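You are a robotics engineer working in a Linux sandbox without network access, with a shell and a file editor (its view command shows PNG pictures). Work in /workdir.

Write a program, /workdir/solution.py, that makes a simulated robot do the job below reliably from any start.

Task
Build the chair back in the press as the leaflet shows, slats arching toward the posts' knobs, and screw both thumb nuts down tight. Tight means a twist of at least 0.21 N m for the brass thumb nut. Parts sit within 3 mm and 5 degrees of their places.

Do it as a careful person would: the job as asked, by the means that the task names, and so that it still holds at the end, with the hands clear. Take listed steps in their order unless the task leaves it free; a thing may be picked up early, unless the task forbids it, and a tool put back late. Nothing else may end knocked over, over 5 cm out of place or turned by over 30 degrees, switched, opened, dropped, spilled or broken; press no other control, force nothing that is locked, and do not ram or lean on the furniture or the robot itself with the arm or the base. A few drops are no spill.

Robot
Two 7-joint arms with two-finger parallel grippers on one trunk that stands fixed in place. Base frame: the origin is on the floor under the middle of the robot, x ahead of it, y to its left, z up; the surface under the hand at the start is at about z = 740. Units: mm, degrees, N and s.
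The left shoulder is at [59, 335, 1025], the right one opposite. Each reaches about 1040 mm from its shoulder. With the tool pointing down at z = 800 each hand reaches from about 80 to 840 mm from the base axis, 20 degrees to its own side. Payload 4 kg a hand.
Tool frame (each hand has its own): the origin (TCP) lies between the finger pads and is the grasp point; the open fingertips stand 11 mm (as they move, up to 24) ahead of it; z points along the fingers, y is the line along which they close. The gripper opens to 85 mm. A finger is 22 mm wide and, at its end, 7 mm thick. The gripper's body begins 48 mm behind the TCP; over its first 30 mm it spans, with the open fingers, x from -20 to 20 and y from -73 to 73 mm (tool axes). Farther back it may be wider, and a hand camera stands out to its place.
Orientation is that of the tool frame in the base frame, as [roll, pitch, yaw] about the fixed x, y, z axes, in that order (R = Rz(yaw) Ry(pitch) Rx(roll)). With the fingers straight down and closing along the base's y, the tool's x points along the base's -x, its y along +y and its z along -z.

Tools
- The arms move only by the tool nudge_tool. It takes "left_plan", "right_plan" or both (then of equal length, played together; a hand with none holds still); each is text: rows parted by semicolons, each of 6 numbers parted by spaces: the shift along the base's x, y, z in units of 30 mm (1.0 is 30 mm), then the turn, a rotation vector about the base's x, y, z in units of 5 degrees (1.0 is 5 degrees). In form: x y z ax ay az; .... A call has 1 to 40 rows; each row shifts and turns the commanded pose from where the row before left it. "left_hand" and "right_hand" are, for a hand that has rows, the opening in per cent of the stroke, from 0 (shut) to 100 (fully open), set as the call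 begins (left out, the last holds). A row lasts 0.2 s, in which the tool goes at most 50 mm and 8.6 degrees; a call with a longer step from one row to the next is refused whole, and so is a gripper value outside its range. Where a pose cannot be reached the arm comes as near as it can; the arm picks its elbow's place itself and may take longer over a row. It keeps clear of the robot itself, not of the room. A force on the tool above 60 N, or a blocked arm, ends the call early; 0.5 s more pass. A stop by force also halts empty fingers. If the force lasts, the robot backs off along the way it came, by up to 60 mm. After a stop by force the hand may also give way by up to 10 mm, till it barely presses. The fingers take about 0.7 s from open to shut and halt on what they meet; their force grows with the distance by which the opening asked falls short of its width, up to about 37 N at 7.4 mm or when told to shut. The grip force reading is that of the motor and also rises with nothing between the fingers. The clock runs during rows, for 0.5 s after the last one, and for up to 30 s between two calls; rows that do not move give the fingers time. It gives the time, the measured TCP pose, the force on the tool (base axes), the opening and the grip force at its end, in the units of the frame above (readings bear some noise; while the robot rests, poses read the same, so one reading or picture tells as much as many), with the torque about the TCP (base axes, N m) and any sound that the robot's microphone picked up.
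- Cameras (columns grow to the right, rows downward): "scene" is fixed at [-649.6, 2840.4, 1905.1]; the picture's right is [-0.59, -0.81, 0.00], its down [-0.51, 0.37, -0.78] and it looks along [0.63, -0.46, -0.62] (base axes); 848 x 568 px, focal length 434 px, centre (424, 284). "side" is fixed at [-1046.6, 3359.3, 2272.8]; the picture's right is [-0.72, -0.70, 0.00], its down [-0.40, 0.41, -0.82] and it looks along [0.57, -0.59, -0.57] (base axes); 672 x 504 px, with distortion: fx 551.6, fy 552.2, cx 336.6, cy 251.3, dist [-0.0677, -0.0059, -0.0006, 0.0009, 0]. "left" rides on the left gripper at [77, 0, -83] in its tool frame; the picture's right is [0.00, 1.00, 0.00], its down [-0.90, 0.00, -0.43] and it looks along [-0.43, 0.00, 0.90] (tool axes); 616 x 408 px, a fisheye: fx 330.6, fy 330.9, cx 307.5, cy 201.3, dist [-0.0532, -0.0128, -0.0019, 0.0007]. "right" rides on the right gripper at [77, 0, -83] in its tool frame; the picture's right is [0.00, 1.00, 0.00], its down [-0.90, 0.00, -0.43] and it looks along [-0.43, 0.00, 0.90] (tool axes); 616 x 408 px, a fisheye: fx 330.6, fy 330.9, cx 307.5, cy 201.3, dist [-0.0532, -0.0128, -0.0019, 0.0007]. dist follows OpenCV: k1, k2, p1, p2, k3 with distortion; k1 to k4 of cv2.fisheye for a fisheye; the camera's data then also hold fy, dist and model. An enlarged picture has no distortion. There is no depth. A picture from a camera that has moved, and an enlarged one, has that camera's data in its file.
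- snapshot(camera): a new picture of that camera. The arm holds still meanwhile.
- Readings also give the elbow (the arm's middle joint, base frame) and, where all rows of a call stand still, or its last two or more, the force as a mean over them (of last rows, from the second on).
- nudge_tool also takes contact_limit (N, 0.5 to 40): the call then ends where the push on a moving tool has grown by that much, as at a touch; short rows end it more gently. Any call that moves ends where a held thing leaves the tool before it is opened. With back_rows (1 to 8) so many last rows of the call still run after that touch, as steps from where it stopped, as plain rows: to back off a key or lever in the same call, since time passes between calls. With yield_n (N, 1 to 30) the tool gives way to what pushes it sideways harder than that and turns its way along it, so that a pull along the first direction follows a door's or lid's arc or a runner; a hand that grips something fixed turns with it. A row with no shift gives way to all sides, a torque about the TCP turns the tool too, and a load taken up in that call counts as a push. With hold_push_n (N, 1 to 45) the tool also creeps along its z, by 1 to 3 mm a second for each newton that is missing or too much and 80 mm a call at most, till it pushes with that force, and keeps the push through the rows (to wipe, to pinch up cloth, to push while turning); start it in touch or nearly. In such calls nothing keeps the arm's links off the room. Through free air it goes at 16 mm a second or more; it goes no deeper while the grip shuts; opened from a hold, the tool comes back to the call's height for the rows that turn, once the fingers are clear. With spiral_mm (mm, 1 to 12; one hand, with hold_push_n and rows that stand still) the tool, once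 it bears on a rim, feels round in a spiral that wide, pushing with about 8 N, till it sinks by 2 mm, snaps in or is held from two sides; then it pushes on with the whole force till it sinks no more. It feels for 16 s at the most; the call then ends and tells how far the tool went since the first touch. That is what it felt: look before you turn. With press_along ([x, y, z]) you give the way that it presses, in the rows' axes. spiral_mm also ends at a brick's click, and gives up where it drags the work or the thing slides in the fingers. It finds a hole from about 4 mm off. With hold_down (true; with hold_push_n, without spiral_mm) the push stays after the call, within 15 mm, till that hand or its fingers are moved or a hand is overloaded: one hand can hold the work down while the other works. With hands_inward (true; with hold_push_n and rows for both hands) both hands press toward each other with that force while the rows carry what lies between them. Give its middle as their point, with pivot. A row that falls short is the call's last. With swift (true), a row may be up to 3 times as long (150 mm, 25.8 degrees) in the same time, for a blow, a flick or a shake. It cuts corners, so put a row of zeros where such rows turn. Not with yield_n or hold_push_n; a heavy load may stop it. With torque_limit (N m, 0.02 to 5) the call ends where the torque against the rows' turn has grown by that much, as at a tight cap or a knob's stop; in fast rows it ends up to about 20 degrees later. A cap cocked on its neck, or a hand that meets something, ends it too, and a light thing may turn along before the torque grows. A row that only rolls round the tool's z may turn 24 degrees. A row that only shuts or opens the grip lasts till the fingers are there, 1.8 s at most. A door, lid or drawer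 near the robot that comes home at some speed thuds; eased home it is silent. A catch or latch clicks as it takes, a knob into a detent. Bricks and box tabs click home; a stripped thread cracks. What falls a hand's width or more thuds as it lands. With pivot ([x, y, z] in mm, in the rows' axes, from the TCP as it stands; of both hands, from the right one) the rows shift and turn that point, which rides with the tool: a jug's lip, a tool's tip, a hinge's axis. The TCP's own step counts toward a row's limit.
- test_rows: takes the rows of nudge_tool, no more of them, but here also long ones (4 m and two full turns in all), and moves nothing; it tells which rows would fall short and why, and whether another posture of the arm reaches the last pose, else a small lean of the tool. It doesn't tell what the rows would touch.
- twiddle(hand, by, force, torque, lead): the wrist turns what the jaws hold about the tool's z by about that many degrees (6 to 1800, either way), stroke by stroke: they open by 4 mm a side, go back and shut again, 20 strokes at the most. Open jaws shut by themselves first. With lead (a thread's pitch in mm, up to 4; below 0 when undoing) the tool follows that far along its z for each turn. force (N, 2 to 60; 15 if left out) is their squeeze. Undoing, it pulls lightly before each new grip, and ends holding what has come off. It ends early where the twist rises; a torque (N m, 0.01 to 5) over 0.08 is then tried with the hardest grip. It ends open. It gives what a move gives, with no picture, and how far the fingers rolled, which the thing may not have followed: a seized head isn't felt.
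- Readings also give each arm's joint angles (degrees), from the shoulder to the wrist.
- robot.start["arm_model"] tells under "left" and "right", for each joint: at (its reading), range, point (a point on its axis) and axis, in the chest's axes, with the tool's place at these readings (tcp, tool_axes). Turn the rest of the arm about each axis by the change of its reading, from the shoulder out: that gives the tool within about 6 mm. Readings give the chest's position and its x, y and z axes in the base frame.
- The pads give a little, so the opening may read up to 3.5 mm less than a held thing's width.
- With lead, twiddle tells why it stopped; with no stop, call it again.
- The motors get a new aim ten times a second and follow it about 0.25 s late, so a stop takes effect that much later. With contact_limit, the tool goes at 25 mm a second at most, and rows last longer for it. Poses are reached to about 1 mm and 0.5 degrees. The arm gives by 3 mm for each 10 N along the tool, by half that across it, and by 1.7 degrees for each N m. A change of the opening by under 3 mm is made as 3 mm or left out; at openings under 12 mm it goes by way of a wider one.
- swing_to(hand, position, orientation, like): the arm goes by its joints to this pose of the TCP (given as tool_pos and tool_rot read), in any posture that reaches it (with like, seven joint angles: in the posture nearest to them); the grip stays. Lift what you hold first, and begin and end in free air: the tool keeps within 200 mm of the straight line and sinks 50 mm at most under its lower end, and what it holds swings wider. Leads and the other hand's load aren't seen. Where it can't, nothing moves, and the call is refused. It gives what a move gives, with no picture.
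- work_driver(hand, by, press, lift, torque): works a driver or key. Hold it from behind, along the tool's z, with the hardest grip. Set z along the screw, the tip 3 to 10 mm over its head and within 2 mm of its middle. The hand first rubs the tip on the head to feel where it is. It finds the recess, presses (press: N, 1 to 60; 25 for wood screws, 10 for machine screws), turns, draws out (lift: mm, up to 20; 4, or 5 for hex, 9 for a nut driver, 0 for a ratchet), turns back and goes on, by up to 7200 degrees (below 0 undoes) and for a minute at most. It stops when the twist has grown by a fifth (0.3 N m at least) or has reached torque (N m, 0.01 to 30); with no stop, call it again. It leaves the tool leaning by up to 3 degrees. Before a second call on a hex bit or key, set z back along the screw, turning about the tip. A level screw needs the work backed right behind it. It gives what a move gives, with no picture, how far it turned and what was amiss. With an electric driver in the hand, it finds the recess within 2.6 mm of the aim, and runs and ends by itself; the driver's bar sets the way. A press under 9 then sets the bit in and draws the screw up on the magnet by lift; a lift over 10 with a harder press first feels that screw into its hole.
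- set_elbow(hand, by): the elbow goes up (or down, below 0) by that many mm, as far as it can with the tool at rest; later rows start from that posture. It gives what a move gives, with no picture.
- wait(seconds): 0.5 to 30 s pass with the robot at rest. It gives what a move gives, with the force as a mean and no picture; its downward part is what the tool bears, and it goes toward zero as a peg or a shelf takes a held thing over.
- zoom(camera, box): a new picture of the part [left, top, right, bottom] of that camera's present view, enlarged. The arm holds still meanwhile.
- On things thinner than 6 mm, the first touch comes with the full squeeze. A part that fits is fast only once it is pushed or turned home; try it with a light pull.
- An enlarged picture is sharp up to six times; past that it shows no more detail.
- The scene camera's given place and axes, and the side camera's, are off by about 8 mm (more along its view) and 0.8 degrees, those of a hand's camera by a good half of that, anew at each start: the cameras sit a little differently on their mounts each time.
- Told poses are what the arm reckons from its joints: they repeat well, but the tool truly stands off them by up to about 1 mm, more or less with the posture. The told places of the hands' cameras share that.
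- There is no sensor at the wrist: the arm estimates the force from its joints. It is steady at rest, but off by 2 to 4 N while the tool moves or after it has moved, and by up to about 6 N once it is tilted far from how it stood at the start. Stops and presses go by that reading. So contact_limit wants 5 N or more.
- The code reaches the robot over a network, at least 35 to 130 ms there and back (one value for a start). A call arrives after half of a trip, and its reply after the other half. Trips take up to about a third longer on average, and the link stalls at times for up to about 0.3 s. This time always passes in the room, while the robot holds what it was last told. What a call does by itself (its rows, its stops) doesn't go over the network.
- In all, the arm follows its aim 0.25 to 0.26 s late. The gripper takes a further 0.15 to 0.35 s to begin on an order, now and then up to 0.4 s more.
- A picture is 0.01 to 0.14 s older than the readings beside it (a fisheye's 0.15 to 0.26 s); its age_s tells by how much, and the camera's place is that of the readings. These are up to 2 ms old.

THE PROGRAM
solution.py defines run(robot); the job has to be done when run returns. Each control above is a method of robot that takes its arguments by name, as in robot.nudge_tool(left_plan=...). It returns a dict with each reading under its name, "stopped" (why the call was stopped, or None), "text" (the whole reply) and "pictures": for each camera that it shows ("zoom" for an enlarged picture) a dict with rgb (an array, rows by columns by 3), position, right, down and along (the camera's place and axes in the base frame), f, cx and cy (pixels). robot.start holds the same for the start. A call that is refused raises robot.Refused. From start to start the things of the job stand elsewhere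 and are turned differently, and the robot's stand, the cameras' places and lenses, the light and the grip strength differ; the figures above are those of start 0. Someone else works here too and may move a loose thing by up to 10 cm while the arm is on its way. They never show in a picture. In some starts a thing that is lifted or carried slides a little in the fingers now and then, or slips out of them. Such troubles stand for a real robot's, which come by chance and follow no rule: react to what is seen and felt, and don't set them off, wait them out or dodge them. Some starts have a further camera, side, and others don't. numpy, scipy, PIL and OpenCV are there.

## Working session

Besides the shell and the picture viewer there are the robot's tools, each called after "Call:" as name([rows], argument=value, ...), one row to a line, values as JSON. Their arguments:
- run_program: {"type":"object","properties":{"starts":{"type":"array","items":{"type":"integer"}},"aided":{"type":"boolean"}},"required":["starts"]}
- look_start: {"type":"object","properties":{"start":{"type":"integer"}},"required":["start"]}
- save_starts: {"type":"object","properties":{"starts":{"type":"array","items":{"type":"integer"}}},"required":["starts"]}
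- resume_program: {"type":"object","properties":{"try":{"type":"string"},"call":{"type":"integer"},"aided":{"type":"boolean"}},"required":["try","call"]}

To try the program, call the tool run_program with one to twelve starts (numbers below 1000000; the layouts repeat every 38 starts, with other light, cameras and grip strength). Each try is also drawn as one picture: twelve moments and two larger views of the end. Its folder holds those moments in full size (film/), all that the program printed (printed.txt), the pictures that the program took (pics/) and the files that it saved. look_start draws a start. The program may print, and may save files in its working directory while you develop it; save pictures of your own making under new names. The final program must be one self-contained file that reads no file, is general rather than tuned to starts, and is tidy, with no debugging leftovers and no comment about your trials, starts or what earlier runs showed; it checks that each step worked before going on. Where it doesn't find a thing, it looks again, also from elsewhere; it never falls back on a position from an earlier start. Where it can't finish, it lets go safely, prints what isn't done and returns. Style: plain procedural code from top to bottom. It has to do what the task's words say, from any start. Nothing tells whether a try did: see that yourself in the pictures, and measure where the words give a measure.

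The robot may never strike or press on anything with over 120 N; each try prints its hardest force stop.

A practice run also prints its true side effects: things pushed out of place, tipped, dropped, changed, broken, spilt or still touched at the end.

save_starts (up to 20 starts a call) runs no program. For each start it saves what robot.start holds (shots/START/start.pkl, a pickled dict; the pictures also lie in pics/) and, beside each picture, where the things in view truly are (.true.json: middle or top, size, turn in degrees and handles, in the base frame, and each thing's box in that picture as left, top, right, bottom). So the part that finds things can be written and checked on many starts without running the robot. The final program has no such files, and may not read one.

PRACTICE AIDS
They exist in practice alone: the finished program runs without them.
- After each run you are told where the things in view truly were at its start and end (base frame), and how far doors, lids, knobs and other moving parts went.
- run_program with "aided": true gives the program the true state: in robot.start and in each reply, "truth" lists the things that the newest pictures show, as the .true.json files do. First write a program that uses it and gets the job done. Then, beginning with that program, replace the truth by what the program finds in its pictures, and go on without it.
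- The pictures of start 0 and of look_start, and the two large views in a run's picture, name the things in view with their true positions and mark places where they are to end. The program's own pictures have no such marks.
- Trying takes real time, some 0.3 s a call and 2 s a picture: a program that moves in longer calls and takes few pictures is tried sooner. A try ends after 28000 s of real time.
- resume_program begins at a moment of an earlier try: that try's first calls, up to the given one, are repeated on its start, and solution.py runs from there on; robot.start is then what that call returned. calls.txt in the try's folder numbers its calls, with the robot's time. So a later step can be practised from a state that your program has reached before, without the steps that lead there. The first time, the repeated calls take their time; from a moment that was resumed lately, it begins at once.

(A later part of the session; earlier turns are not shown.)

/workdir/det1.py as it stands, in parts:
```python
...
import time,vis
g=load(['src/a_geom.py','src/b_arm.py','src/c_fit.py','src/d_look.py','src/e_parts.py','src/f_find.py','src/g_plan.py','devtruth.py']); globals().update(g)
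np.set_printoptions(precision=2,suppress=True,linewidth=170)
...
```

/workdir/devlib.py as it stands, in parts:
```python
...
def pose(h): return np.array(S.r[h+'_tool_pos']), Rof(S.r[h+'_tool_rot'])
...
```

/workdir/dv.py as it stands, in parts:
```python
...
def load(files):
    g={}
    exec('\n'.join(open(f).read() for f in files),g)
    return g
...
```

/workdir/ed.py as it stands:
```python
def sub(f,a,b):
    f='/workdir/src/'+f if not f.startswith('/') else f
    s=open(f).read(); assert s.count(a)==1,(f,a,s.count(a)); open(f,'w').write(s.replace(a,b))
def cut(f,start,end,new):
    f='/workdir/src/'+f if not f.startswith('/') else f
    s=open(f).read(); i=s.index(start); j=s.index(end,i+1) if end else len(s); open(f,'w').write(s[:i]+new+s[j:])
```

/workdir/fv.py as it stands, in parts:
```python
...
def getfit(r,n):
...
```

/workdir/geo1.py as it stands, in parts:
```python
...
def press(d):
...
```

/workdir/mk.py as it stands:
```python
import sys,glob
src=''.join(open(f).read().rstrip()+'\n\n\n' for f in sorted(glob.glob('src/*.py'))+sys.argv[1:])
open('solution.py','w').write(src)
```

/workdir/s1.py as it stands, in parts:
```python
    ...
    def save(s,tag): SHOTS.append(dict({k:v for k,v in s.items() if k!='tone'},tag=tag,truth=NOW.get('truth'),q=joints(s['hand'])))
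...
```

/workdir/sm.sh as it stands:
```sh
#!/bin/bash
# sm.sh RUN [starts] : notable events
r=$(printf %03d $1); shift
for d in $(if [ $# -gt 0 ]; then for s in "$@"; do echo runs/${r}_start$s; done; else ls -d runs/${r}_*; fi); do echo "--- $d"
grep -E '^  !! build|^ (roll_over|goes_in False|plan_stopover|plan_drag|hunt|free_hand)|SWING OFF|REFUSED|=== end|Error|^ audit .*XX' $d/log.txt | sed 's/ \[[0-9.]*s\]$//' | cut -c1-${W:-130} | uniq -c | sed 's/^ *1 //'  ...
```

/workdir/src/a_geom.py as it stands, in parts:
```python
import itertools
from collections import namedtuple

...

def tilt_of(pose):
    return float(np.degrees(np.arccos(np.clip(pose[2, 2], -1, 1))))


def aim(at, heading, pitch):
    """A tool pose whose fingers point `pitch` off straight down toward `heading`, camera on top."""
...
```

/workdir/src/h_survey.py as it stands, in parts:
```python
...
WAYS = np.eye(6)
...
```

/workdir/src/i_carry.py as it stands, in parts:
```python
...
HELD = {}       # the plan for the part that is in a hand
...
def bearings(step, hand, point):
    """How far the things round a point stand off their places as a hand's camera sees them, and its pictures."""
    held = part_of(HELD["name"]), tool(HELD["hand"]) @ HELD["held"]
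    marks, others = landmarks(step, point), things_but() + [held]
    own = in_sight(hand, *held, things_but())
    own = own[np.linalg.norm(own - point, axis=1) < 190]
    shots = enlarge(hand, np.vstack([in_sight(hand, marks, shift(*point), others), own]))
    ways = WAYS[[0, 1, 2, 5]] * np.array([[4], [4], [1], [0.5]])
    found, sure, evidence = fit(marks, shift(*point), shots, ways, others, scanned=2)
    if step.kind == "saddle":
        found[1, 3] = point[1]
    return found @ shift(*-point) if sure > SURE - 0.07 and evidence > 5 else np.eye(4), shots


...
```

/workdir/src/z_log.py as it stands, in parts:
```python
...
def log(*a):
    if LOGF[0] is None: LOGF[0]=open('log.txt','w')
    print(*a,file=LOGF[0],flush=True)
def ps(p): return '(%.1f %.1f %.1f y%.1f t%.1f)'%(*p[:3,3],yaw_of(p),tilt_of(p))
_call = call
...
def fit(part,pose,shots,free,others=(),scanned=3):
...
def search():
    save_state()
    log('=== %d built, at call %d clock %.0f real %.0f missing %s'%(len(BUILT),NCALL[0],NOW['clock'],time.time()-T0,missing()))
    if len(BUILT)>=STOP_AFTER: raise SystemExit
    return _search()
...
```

```bash
cd /workdir; cat > sad.py <<'EOF'
import re,glob,sys,numpy as np
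rows=[]
for d in sorted(sum((glob.glob('runs/%03d_*'%int(r)) for r in sys.argv[1:]),[])):
    L=open(d+'/log.txt').read().split('\n')
    py=[float(re.search(r'\(([-\d.]+) ([-\d.]+)',l).group(2)) for l in L if l.startswith(' calibrate')]
    if not py: continue
    tp=min((-90,-40,10),key=lambda v:abs(v-py[-1])); b=[]
    for l in L:
        m=re.match(r'  fit(\d+) bearings  (\w+) sure ([\d.]+) ev ([-\w]+) moved \[([^\]]*)\]',l)
        if m: b.append((m.group(2)[0],float(m.group(3)),float(m.group(4)),float(m.group(5).split()[1]),int(m.group(1))))
        if l.startswith(' take'): b=[]; done=False
        m=re.match(r'  fit(\d+) look_for saddle \d (\w+) .*-> \(([-\d.]+) ([-\d.]+) ([-\d.]+).*true saddle d\[([^\]]*)\]',l)
        if m and b and float(m.group(5))>925:
            y=float(m.group(4)); dy=float(m.group(6).split()[1]); t=y-dy-tp; goal=min((130,-115),key=lambda v:abs(v-t))
            rows.append((d[5:],goal,t-goal,py[-1]-tp,dy,b[-2:])); b=[]
E=np.array([r[2] for r in rows]); print(len(E),'mean %.2f sd %.2f'%(E.mean(),E.std()),np.unique(E.round(),return_counts=True))
for r in rows:
    if abs(r[2])>1.4: print(r[0],r[1],'err %.0f press %.1f meas %.1f'%r[2:5],r[5])
import pickle; pickle.dump(rows,open('sad.pkl','wb'))
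EOF
python3 sad.py 43 44 46 48 49; python3 - <<'EOF'
import json,glob
f=sorted(glob.glob('/workdir/shots/0/pics/*.true.json')+glob.glob('/workdir/shots/0/*.true.json'))
print(f[:2]); d=json.load(open(f[0])); print(type(d), (list(d.keys()) if isinstance(d,dict) else len(d)))
L=d if isinstance(d,list) else d.get('things',d)
print({k for t in L for k in t}); print([t for t in L if 'saddle' in t['name']][:1])
EOF
```

```text
153 mean -0.36 sd 0.78 (array([-3., -2., -1.,  0.,  1.]), array([ 2,  9, 45, 83, 14]))
043_start39 -115 err -2 press -0.3 meas 0.5 [('r', 0.67, 23.0, -0.6, 233), ('l', 0.78, 53.0, 0.4, 234)]
043_start42 130 err -2 press -0.8 meas 1.0 [('r', 0.84, 14.0, 0.6, 255)]
044_start86 130 err -2 press -0.6 meas 0.1 [('r', 0.57, 10.0, 0.3, 502)]
046_start96 130 err -2 press -0.5 meas -0.1 [('r', 0.8, 21.0, -0.8, 156), ('l', 0.89, 69.0, -0.7, 157)]
046_start96 130 err -2 press -0.5 meas -0.1 [('r', 0.72, 12.0, 0.1, 234)]
046_start98 130 err -2 press 0.0 meas 1.7 [('r', 0.72, 12.0, 0.2, 249)]
048_start106 130 err -2 press 0.4 meas 1.5 [('r', 0.66, 26.0, -1.3, 162), ('l', 0.62, 39.0, -0.9, 163)]
048_start106 130 err -2 press 0.4 meas -0.0 [('r', 0.63, 8.0, 0.5, 240)]
049_start116 130 err -3 press -0.5 meas 1.9 [('l', 0.55, 6.0, -1.7, 166), ('r', 0.76, 37.0, 1.8, 167)]
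049_start116 130 err -3 press -0.5 meas -0.7 [('r', 0.65, 9.0, 1.0, 335)]
049_start121 130 err -2 press -0.2 meas 0.5 [('r', 0.68, 10.0, 0.4, 244)]
['/workdir/shots/0/pics/000_left.true.json', '/workdir/shots/0/pics/000_right.true.json']
<class 'dict'> ['time_s', 'things']
{'yaw', 'centre', 'name', 'box', 'size', 'tilt', 'foot_top_z'}
[{'name': 'walnut saddle block', 'centre': [436.0, -351.0, 752.0], 'size': [28.0, 50.0, 24.0], 'yaw': -29.0, 'tilt': 0, 'foot_top_z': [740.0, 764.0], 'box': [28, 132, 51, 161]}]
```

View /workdir/start0/pics/000_right.png

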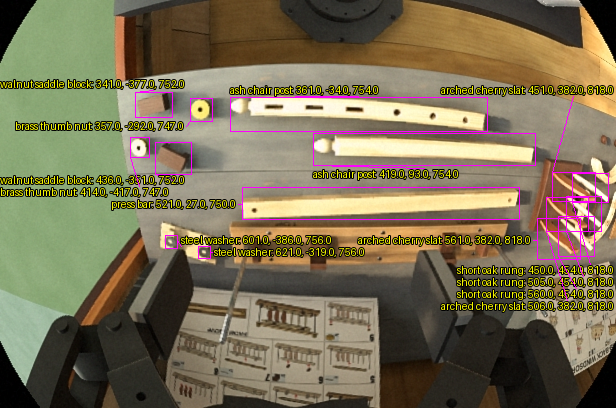

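```bash
cd /workdir; cat > sad2.py <<'EOF'
import pickle,numpy as np
R=[r for r in pickle.load(open('sad.pkl','rb')) if len(r[5])==2 and r[5][0][0]!=r[5][1][0]]
for goal in (130,-115):
    S=[r for r in R if r[1]==goal]
    err=np.array([r[2] for r in S]); meas=np.array([r[4] for r in S]); press=np.array([r[3] for r in S]); own=np.array([r[5][0][3] for r in S]); oth=np.array([r[5][1][3] for r in S])
    print(goal,len(S),'err %.2f±%.2f meas %.2f±%.2f press %.2f±%.2f own %.2f±%.2f other %.2f±%.2f'%(err.mean(),err.std(),meas.mean(),meas.std(),press.mean(),press.std(),own.mean(),own.std(),oth.mean(),oth.std()))
    A=np.c_[own,oth,np.ones(len(S))]; c=np.linalg.lstsq(A,err,rcond=None)[0]; print('  regress err on own, other',c.round(2),'resid %.2f'%(err-A@c).std())
    print('  own ev',np.percentile([r[5][0][2] for r in S],[10,50,90]),'other ev',np.percentile([r[5][1][2] for r in S],[10,50,90]))
EOF
python3 sad2.py; cat fv.py | head -40; cat dv.py
```

```text
130 52 err -0.33±0.85 meas 0.04±0.78 press -0.28±0.32 own -0.02±1.14 other 0.31±1.15
  regress err on own, other [ 0.14  0.1  -0.35] resid 0.83
  own ev [11.2 22.  29.9] other ev [27.  40.5 65.9]
-115 51 err -0.20±0.56 meas -0.17±0.98 press -0.28±0.33 own -0.05±0.62 other 0.36±0.95
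  regress err on own, other [-0.14  0.02 -0.21] resid 0.55
  own ev [ 9. 26. 36.] other ev [33. 48. 56.]
from dv import *
import numpy as np, cv2
g=env(); globals().update(g)
np.set_printoptions(precision=2,suppress=True,linewidth=170)
def rundir(r):
    return r if '/' in r else glob.glob('runs/%s_start%s'%(r.split(':')[0].zfill(3),r.split(':')[1]))[0]
_cache={}
def getfit(r,n):
    d=rundir(r); F=pickle.load(open(f'{d}/fit{n}.pkl','rb'))
    un=lambda p: PARTS[p] if isinstance(p,str) else p
    F['kind']=F['part'] if isinstance(F['part'],str) else None
    F['part']=un(F['part']); F['others']=[(un(p),q) for p,q in F['others']]
    sh=[]
    for c,told,arms in F['shots']:
        k=f'{d}/shot{c}.pkl'
        if k not in _cache:
            if len(_cache)>40: _cache.clear()
            _cache[k]=retone(pickle.load(open(k,'rb')))
        sh.append(dict(_cache[k],told=told,arms=arms))
    F['shots']=sh; MOUNT_ERROR.update(F['mount']); return F
def refit(F): return fit(F['part'],F['pose'],F['shots'],F['free'],F['others'],F['scanned'])
def overlay(F,pose=None,width=0.35,gam=1.0):
    pose=F['result'][0] if pose is None else pose; ims=[]
    for s in F['shots']:
        im=(255*(s['rgb'][...,::-1]/255.)**gam).astype(np.uint8).copy()
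        p=edge_profiles(F['part'],pose,s,F['others'],2.5)
        if p:
            way,w=pull_of(p,np.zeros(len(p['local'])),width)
            for u,k in zip(p['pixels'],w): cv2.circle(im,(int(u[0]*16),int(u[1]*16)),20,(255,0,0) if k>.6 else (0,200,0) if k>.3 else (0,0,255),-1,cv2.LINE_AA,4)
        ims.append(im)
    return ims
if __name__=='__main__':
    ims=[]
    for a in sys.argv[1:]:
        r,n=a.rsplit(':',1); raw=n.endswith('r'); F=getfit(r,n.rstrip('r')); ims+=[s['rgb'][...,::-1] for s in F['shots']] if raw else overlay(F)
    sheet(ims,min(3,len(ims)),sc=1 if len(ims)<7 else .8)
import pickle,glob,sys,os
def load(files):
    g={}
    exec('\n'.join(open(f).read() for f in files),g)
    return g
def draw(g,shot,things,sc=1,others=(),gam=.8):
    import numpy as np,cv2
    im=(255*(shot['rgb'][...,::-1]/255.)**gam).astype(np.uint8)
    im=cv2.resize(im,None,fx=sc,fy=sc,interpolation=cv2.INTER_CUBIC)
    for k,(part,pose) in enumerate(things):
        idx=g['visible_edges'](part,pose,shot,[t for j,t in enumerate(things) if j!=k]+list(others))[0]
        uv=(g['project'](shot,g['apply'](pose,part['points'][idx]))+.5)*sc-.5
        for u in uv: cv2.circle(im,(int(u[0]*16),int(u[1]*16)),int(12*max(1,sc*.6)),(255,0,0) if k%2==0 else (0,200,0),-1,cv2.LINE_AA,4)
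    return im
def sheet(ims,cols,name='v/a.png',sc=1):
    import numpy as np,cv2
    h=max(i.shape[0] for i in ims); w=max(i.shape[1] for i in ims)
    ims=[np.pad(i,((0,h-i.shape[0]),(0,w-i.shape[1]),(0,0))) for i in ims]
    while len(ims)%cols: ims.append(ims[0]*0)
    m=np.vstack([np.hstack(ims[i:i+cols]) for i in range(0,len(ims),cols)])
    if sc!=1: m=cv2.resize(m,None,fx=sc,fy=sc,interpolation=cv2.INTER_AREA)
    cv2.imwrite(name,m)
def env():
    return load(sorted(f for f in glob.glob('src/*.py') if 'z_log' not in f)+['devtruth.py'])
def retone(s):
    import numpy as np,cv2
    return dict(s,tone=np.log(cv2.GaussianBlur(s["rgb"].astype(np.float32), (0, 0), 0.6) + 25.0))
```

```bash
cd /workdir; python3 fv.py 49:116:170 49:116:167 49:116:166
```

```text
(no output)
```

View /workdir/v/a.png

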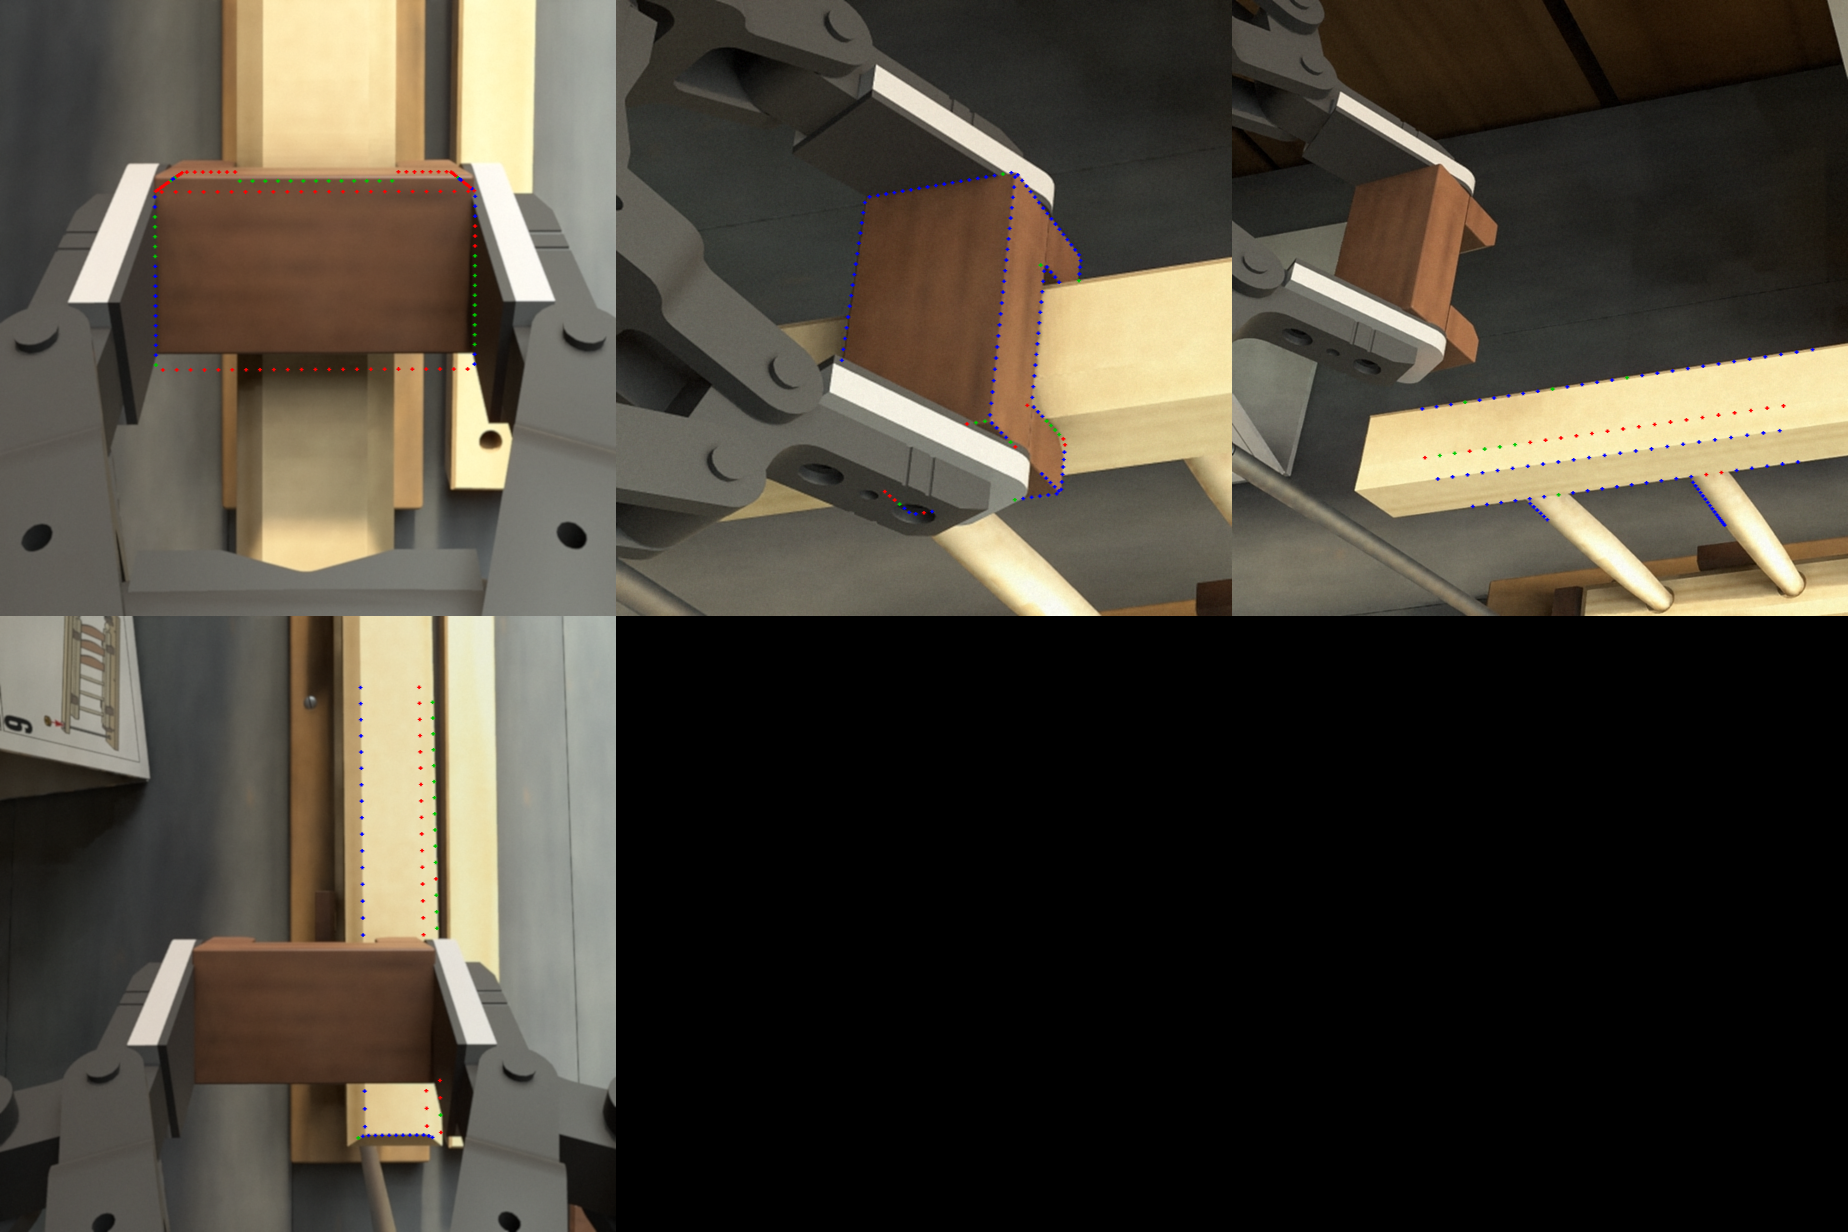

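```bash
cd /workdir; cat > sad3.py <<'EOF'
from fv import *
import re
rows=[]
for d in sorted(sum((glob.glob('runs/%03d_*'%int(r)) for r in sys.argv[1:]),[])):
    L=open(d+'/log.txt').read().split('\n')
    py=[float(re.search(r'\(([-\d.]+) ([-\d.]+)',l).group(2)) for l in L if l.startswith(' calibrate')]
    if not py or not os.path.exists(d+'/fit1.pkl'): continue
    tp=min((-90,-40,10),key=lambda v:abs(v-py[-1])); b=[]; w=None
    for l in L:
        m=re.match(r'  fit(\d+) bearings  (\w+) sure ([\d.]+) ev ([-\w]+) moved \[([^\]]*)\]',l)
        if m: b.append((m.group(2)[0],float(m.group(3)),float(m.group(4)),float(m.group(5).split()[1]),int(m.group(1))))
        if l.startswith(' take'): b=[]
        m=re.search(r' w ([\d.]+) J.*_hand.: 0.0',l)
        if m: w=float(m.group(1))
        m=re.match(r'  fit(\d+) look_for saddle \d (\w+) .*-> \(([-\d.]+) ([-\d.]+) ([-\d.]+).*true saddle d\[([^\]]*)\]',l)
        if m and len(b)>1 and float(m.group(5))>925 and b[-1][0]!=b[-2][0]:
            true=float(m.group(4))-float(m.group(6).split()[1]); goal=min((130,-115),key=lambda v:abs(v-true+tp))
            F=getfit(d,int(m.group(1))); out=[]
            for h in (b[-2][0],b[-1][0]):
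                sh=[s for s in F['shots'] if s['hand'][0]==h]
                r=fit(F['part'],F['pose'],sh,WAYS[[1,0,2,5]]*np.array([[4],[0.5],[0.3],[0.5]]),F['others'],2); out+=[r[0][1,3]-true-(py[-1]-tp),r[1]]
            rows.append((goal,w,true-tp-goal,*out,b[-2][3],b[-1][3],b[-1][2])); b=[]
R=np.array(rows); np.save('sad3.npy',R)
for goal in (130,-115):
  for w in (28,50):
    S=R[(R[:,0]==goal)&(abs(R[:,1]-w)<5)]
    if len(S)<2: continue
    f=lambda v:'%.2f±%.2f max %.1f'%(v.mean(),v.std(),abs(v).max())
    print(goal,w,len(S),'err',f(S[:,2]),'| own',f(S[:,3]),'| own corr',f(S[:,3]-S[:,7]),'| other',f(S[:,5]),'| other corr',f(S[:,5]-S[:,8]))
EOF
timeout 550 python3 sad3.py 43 44 46 48 49
```

```text
130 28 26 err -0.15±0.77 max 2.0 | own 0.30±0.74 max 1.4 | own corr 0.50±1.38 max 2.6 | other 0.23±0.79 max 1.9 | other corr -0.18±0.76 max 1.6
130 50 26 err -0.50±0.89 max 3.0 | own 0.20±0.65 max 1.3 | own corr 0.04±1.21 max 2.3 | other 0.26±1.02 max 2.7 | other corr 0.05±0.87 max 1.8
-115 28 34 err -0.26±0.61 max 2.0 | own 0.28±0.55 max 1.6 | own corr 0.37±0.53 max 1.4 | other -0.36±1.25 max 3.7 | other corr -0.66±0.57 max 2.0
-115 50 17 err -0.06±0.42 max 1.0 | own 0.32±0.61 max 1.3 | own corr 0.28±0.58 max 1.1 | other 0.21±0.50 max 1.0 | other corr -0.27±0.47 max 1.2
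```

```bash
cd /workdir; cat > e9.py <<'EOF'
from ed import *
sub('i_carry.py','''    if step.kind == "saddle":
        found[1, 3] = point[1]
''','''    if step.kind == "saddle" and hand == HELD["hand"]:      # from above, nothing marks a place along the post
        found[1, 3] = point[1]
''')
EOF
python3 e9.py; python3 mk.py; awk 'length>120' src/[a-k]*.py
for s in 119 120 121 123; do echo "--- $s"; grep -E "look_for washer" runs/049_start$s/log.txt | sed 's/.*sure/sure/' | cut -c1-150 | awk 'NR%2==1'; done; N=14 ./sm.sh 49 118 | grep -v -E "REFUSED|SWING OFF"; grep -c "" runs/049_start11[58]/log.txt
```

```text
--- 119
sure 0.73 ev 36 moved [ 0.2  1.3  0.4  1.3 -1.1  0.1] -> (703.6 200.9 967.9 y44.9 t1.7) true washer d[0.6 0.9 0.9] y-24.0 t0 [0.0s]
sure 0.78 ev 39 moved [-0.1 -0.1  0.7  0.2 -0.5 -0. ] -> (702.8 -280.4 968.2 y-0.2 t0.6) true washer d[-0.2 -0.4  1.2] y-68.0 t0 [0.0s]
--- 120
sure 0.85 ev 43 moved [ 1.   0.4  0.4  0.3 -0.1  0.1] -> (654.5 199.8 967.9 y45.1 t0.3) true washer d[ 0.5 -0.2  0.9] y-20.0 t0 [0.0s]
sure 0.82 ev 46 moved [0.  0.3 0.6 0.2 0.4 0.1] -> (652.9 -280.8 968.1 y-14.9 t0.5) true washer d[ 0.9 -0.8  1.1] y-81.0 t0 [0.0s]
--- 121
sure 0.51 ev 25 moved [-0.6  0.   0.   0.1  0.  -0.2] -> (753.5 249.8 967.5 y59.7 t0.1) true washer d[-0.5 -0.2  0.5] y-8.0 t0 [0.0s]
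sure 0.91 ev 47 moved [-0.4 -1.1  0.1  0.1 -0.3 -0.1] -> (752.4 -230.8 967.6 y14.8 t0.3) true washer d[-0.6 -0.8  0.6] y-52.0 t0 [0.0s]
--- 123
sure 0.85 ev 44 moved [-1.1 -0.1 -0.9  0.2 -0.1 -0. ] -> (651.7 200.1 966.6 y45.0 t0.3) true washer d[-1.3  0.1 -0.4] y-7.0 t0 [0.0s]
sure 0.80 ev 39 moved [ 0.2  0.2  0.1  0.1 -0.5  0. ] -> (652.9 -279.1 967.6 y-0.0 t0.5) true washer d[-1.1  0.9  0.6] y-67.0 t0 [0.0s]
--- runs/049_start118
  !! build raised Trouble('the post slipped out of the fingers')
 free_hand 
 hunt (588.9 -48.7 753.7 y-89.8 t178.1)
 plan_stopover none
 plan_drag right (870.5 -460.5 798.0 y-15.0 t150.0) [-19.8  19.8   0. ]
  !! build raised Trouble('the nut slipped out of the fingers')
 free_hand 
 hunt (598.1 -328.1 745.5 y-95.6 t3.7)
=== end clock 1542 real 2228
runs/049_start115/log.txt:1653
runs/049_start118/log.txt:1630
```

```bash
cd /workdir; cat > fin.py <<'EOF'
import glob,ast,re,collections
src='\n\n\n'.join(open(f).read().rstrip() for f in sorted(glob.glob('src/*.py')) if 'z_log' not in f)+'\n'
open('solution.py','w').write(src)
tree=ast.parse(src); used=collections.Counter(n.id for n in ast.walk(tree) if isinstance(n,ast.Name) and isinstance(n.ctx,ast.Load))
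top=set()
for n in tree.body:
    if isinstance(n,(ast.FunctionDef,ast.ClassDef)): top.add(n.name)
    elif isinstance(n,ast.Assign): top|={m.id for t in n.targets for m in ast.walk(t) if isinstance(m,ast.Name)}
    elif isinstance(n,(ast.Import,ast.ImportFrom)): top|={a.asname or a.name for a in n.names}
print('unused top:',sorted(t for t in top if not used[t]))
import builtins
for f in ast.walk(tree):
    if isinstance(f,ast.FunctionDef):
        st={n.id for n in ast.walk(f) if isinstance(n,ast.Name) and isinstance(n.ctx,ast.Store)}|{a.arg for g in ast.walk(f) if isinstance(g,(ast.FunctionDef,ast.Lambda)) for a in g.args.args+([g.args.vararg] if g.args.vararg else [])+([g.args.kwarg] if g.args.kwarg else [])}
        ld={n.id for n in ast.walk(f) if isinstance(n,ast.Name) and isinstance(n.ctx,ast.Load)}
        if st-ld-{'_'}: print('unused in',f.name,st-ld-{'_'})
        if f in tree.body:
            inner={g.name for g in ast.walk(f) if isinstance(g,ast.FunctionDef)}|{h.name for h in ast.walk(f) if isinstance(h,ast.ExceptHandler)}
            if ld-st-top-inner-set(dir(builtins)): print('UNDEFINED in',f.name,ld-st-top-inner-set(dir(builtins)))
print(len(src.split('\n')),'lines; longest',max(map(len,src.split('\n'))))
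print([l.strip()[:90] for l in src.split('\n') if re.search(r'truth|\bopen\(|pickle|print\(|trial|debug|TODO|earlier|\bstarts? \d',l)])
EOF
python3 - <<'EOF'
import sys; sys.path.insert(0,'/workdir')
from ed import *
sub('a_geom.py','import itertools\n','''"""Build the chair back in the press as the leaflet shows, and screw both thumb nuts down tight.

The hands' cameras find the press and the parts by fitting their shapes to the edges in the pictures. Each part is
picked up, measured in the fingers, lined up with what has been built, lowered until it touches and then looked over.
A part that was moved or has slipped is searched for anew. The nuts are turned until the jaws slide round them."""
import itertools
''')
EOF
python3 fin.py; head -16 solution.py; rm -rf src_bak6; cp -r src src_bak6; cp solution.py final_v1.txt
```

```text
unused top: ['run', 'tilt_of']
2247 lines; longest 120
['print(f"Not done: {\', \'.join([*left, \'tightening the nuts\'])} ({trouble}).")', 'print("The chair back is in the press and both thumb nuts are tight.")']
"""Build the chair back in the press as the leaflet shows, and screw both thumb nuts down tight.

The hands' cameras find the press and the parts by fitting their shapes to the edges in the pictures. Each part is
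picked up, measured in the fingers, lined up with what has been built, lowered until it touches and then looked over.
A part that was moved or has slipped is searched for anew. The nuts are turned until the jaws slide round them."""
import itertools
from collections import namedtuple

import cv2
import numpy as np
from scipy.ndimage import gaussian_filter1d
from scipy.spatial import ConvexHull
from scipy.spatial.distance import cdist
from scipy.spatial.transform import Rotation

# ---------------------------------------------------------------- poses (4x4, mm and degrees)
```

```bash
cd /workdir; python3 - <<'EOF'
import sys; sys.path.insert(0,'/workdir')
from ed import *
sub('a_geom.py','''def tilt_of(pose):
    return float(np.degrees(np.arccos(np.clip(pose[2, 2], -1, 1))))


''','')
t='''def tilt_of(pose):
    return float(np.degrees(np.arccos(np.clip(pose[2, 2], -1, 1))))
'''
sub('z_log.py','def ps(p):',t+'def ps(p):')
s=open('/workdir/devtruth.py').read()
open('/workdir/devtruth.py','w').write(s+'\n'+t)
EOF
python3 fin.py; python3 -c "import solution; print('imports', callable(solution.run))"; cp solution.py final_v1.txt; md5sum solution.py
```

```text
unused top: ['run']
2243 lines; longest 120
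['print(f"Not done: {\', \'.join([*left, \'tightening the nuts\'])} ({trouble}).")', 'print("The chair back is in the press and both thumb nuts are tight.")']
imports True
441dd753e1054cfc675a45c93d7f79d4  solution.py
```

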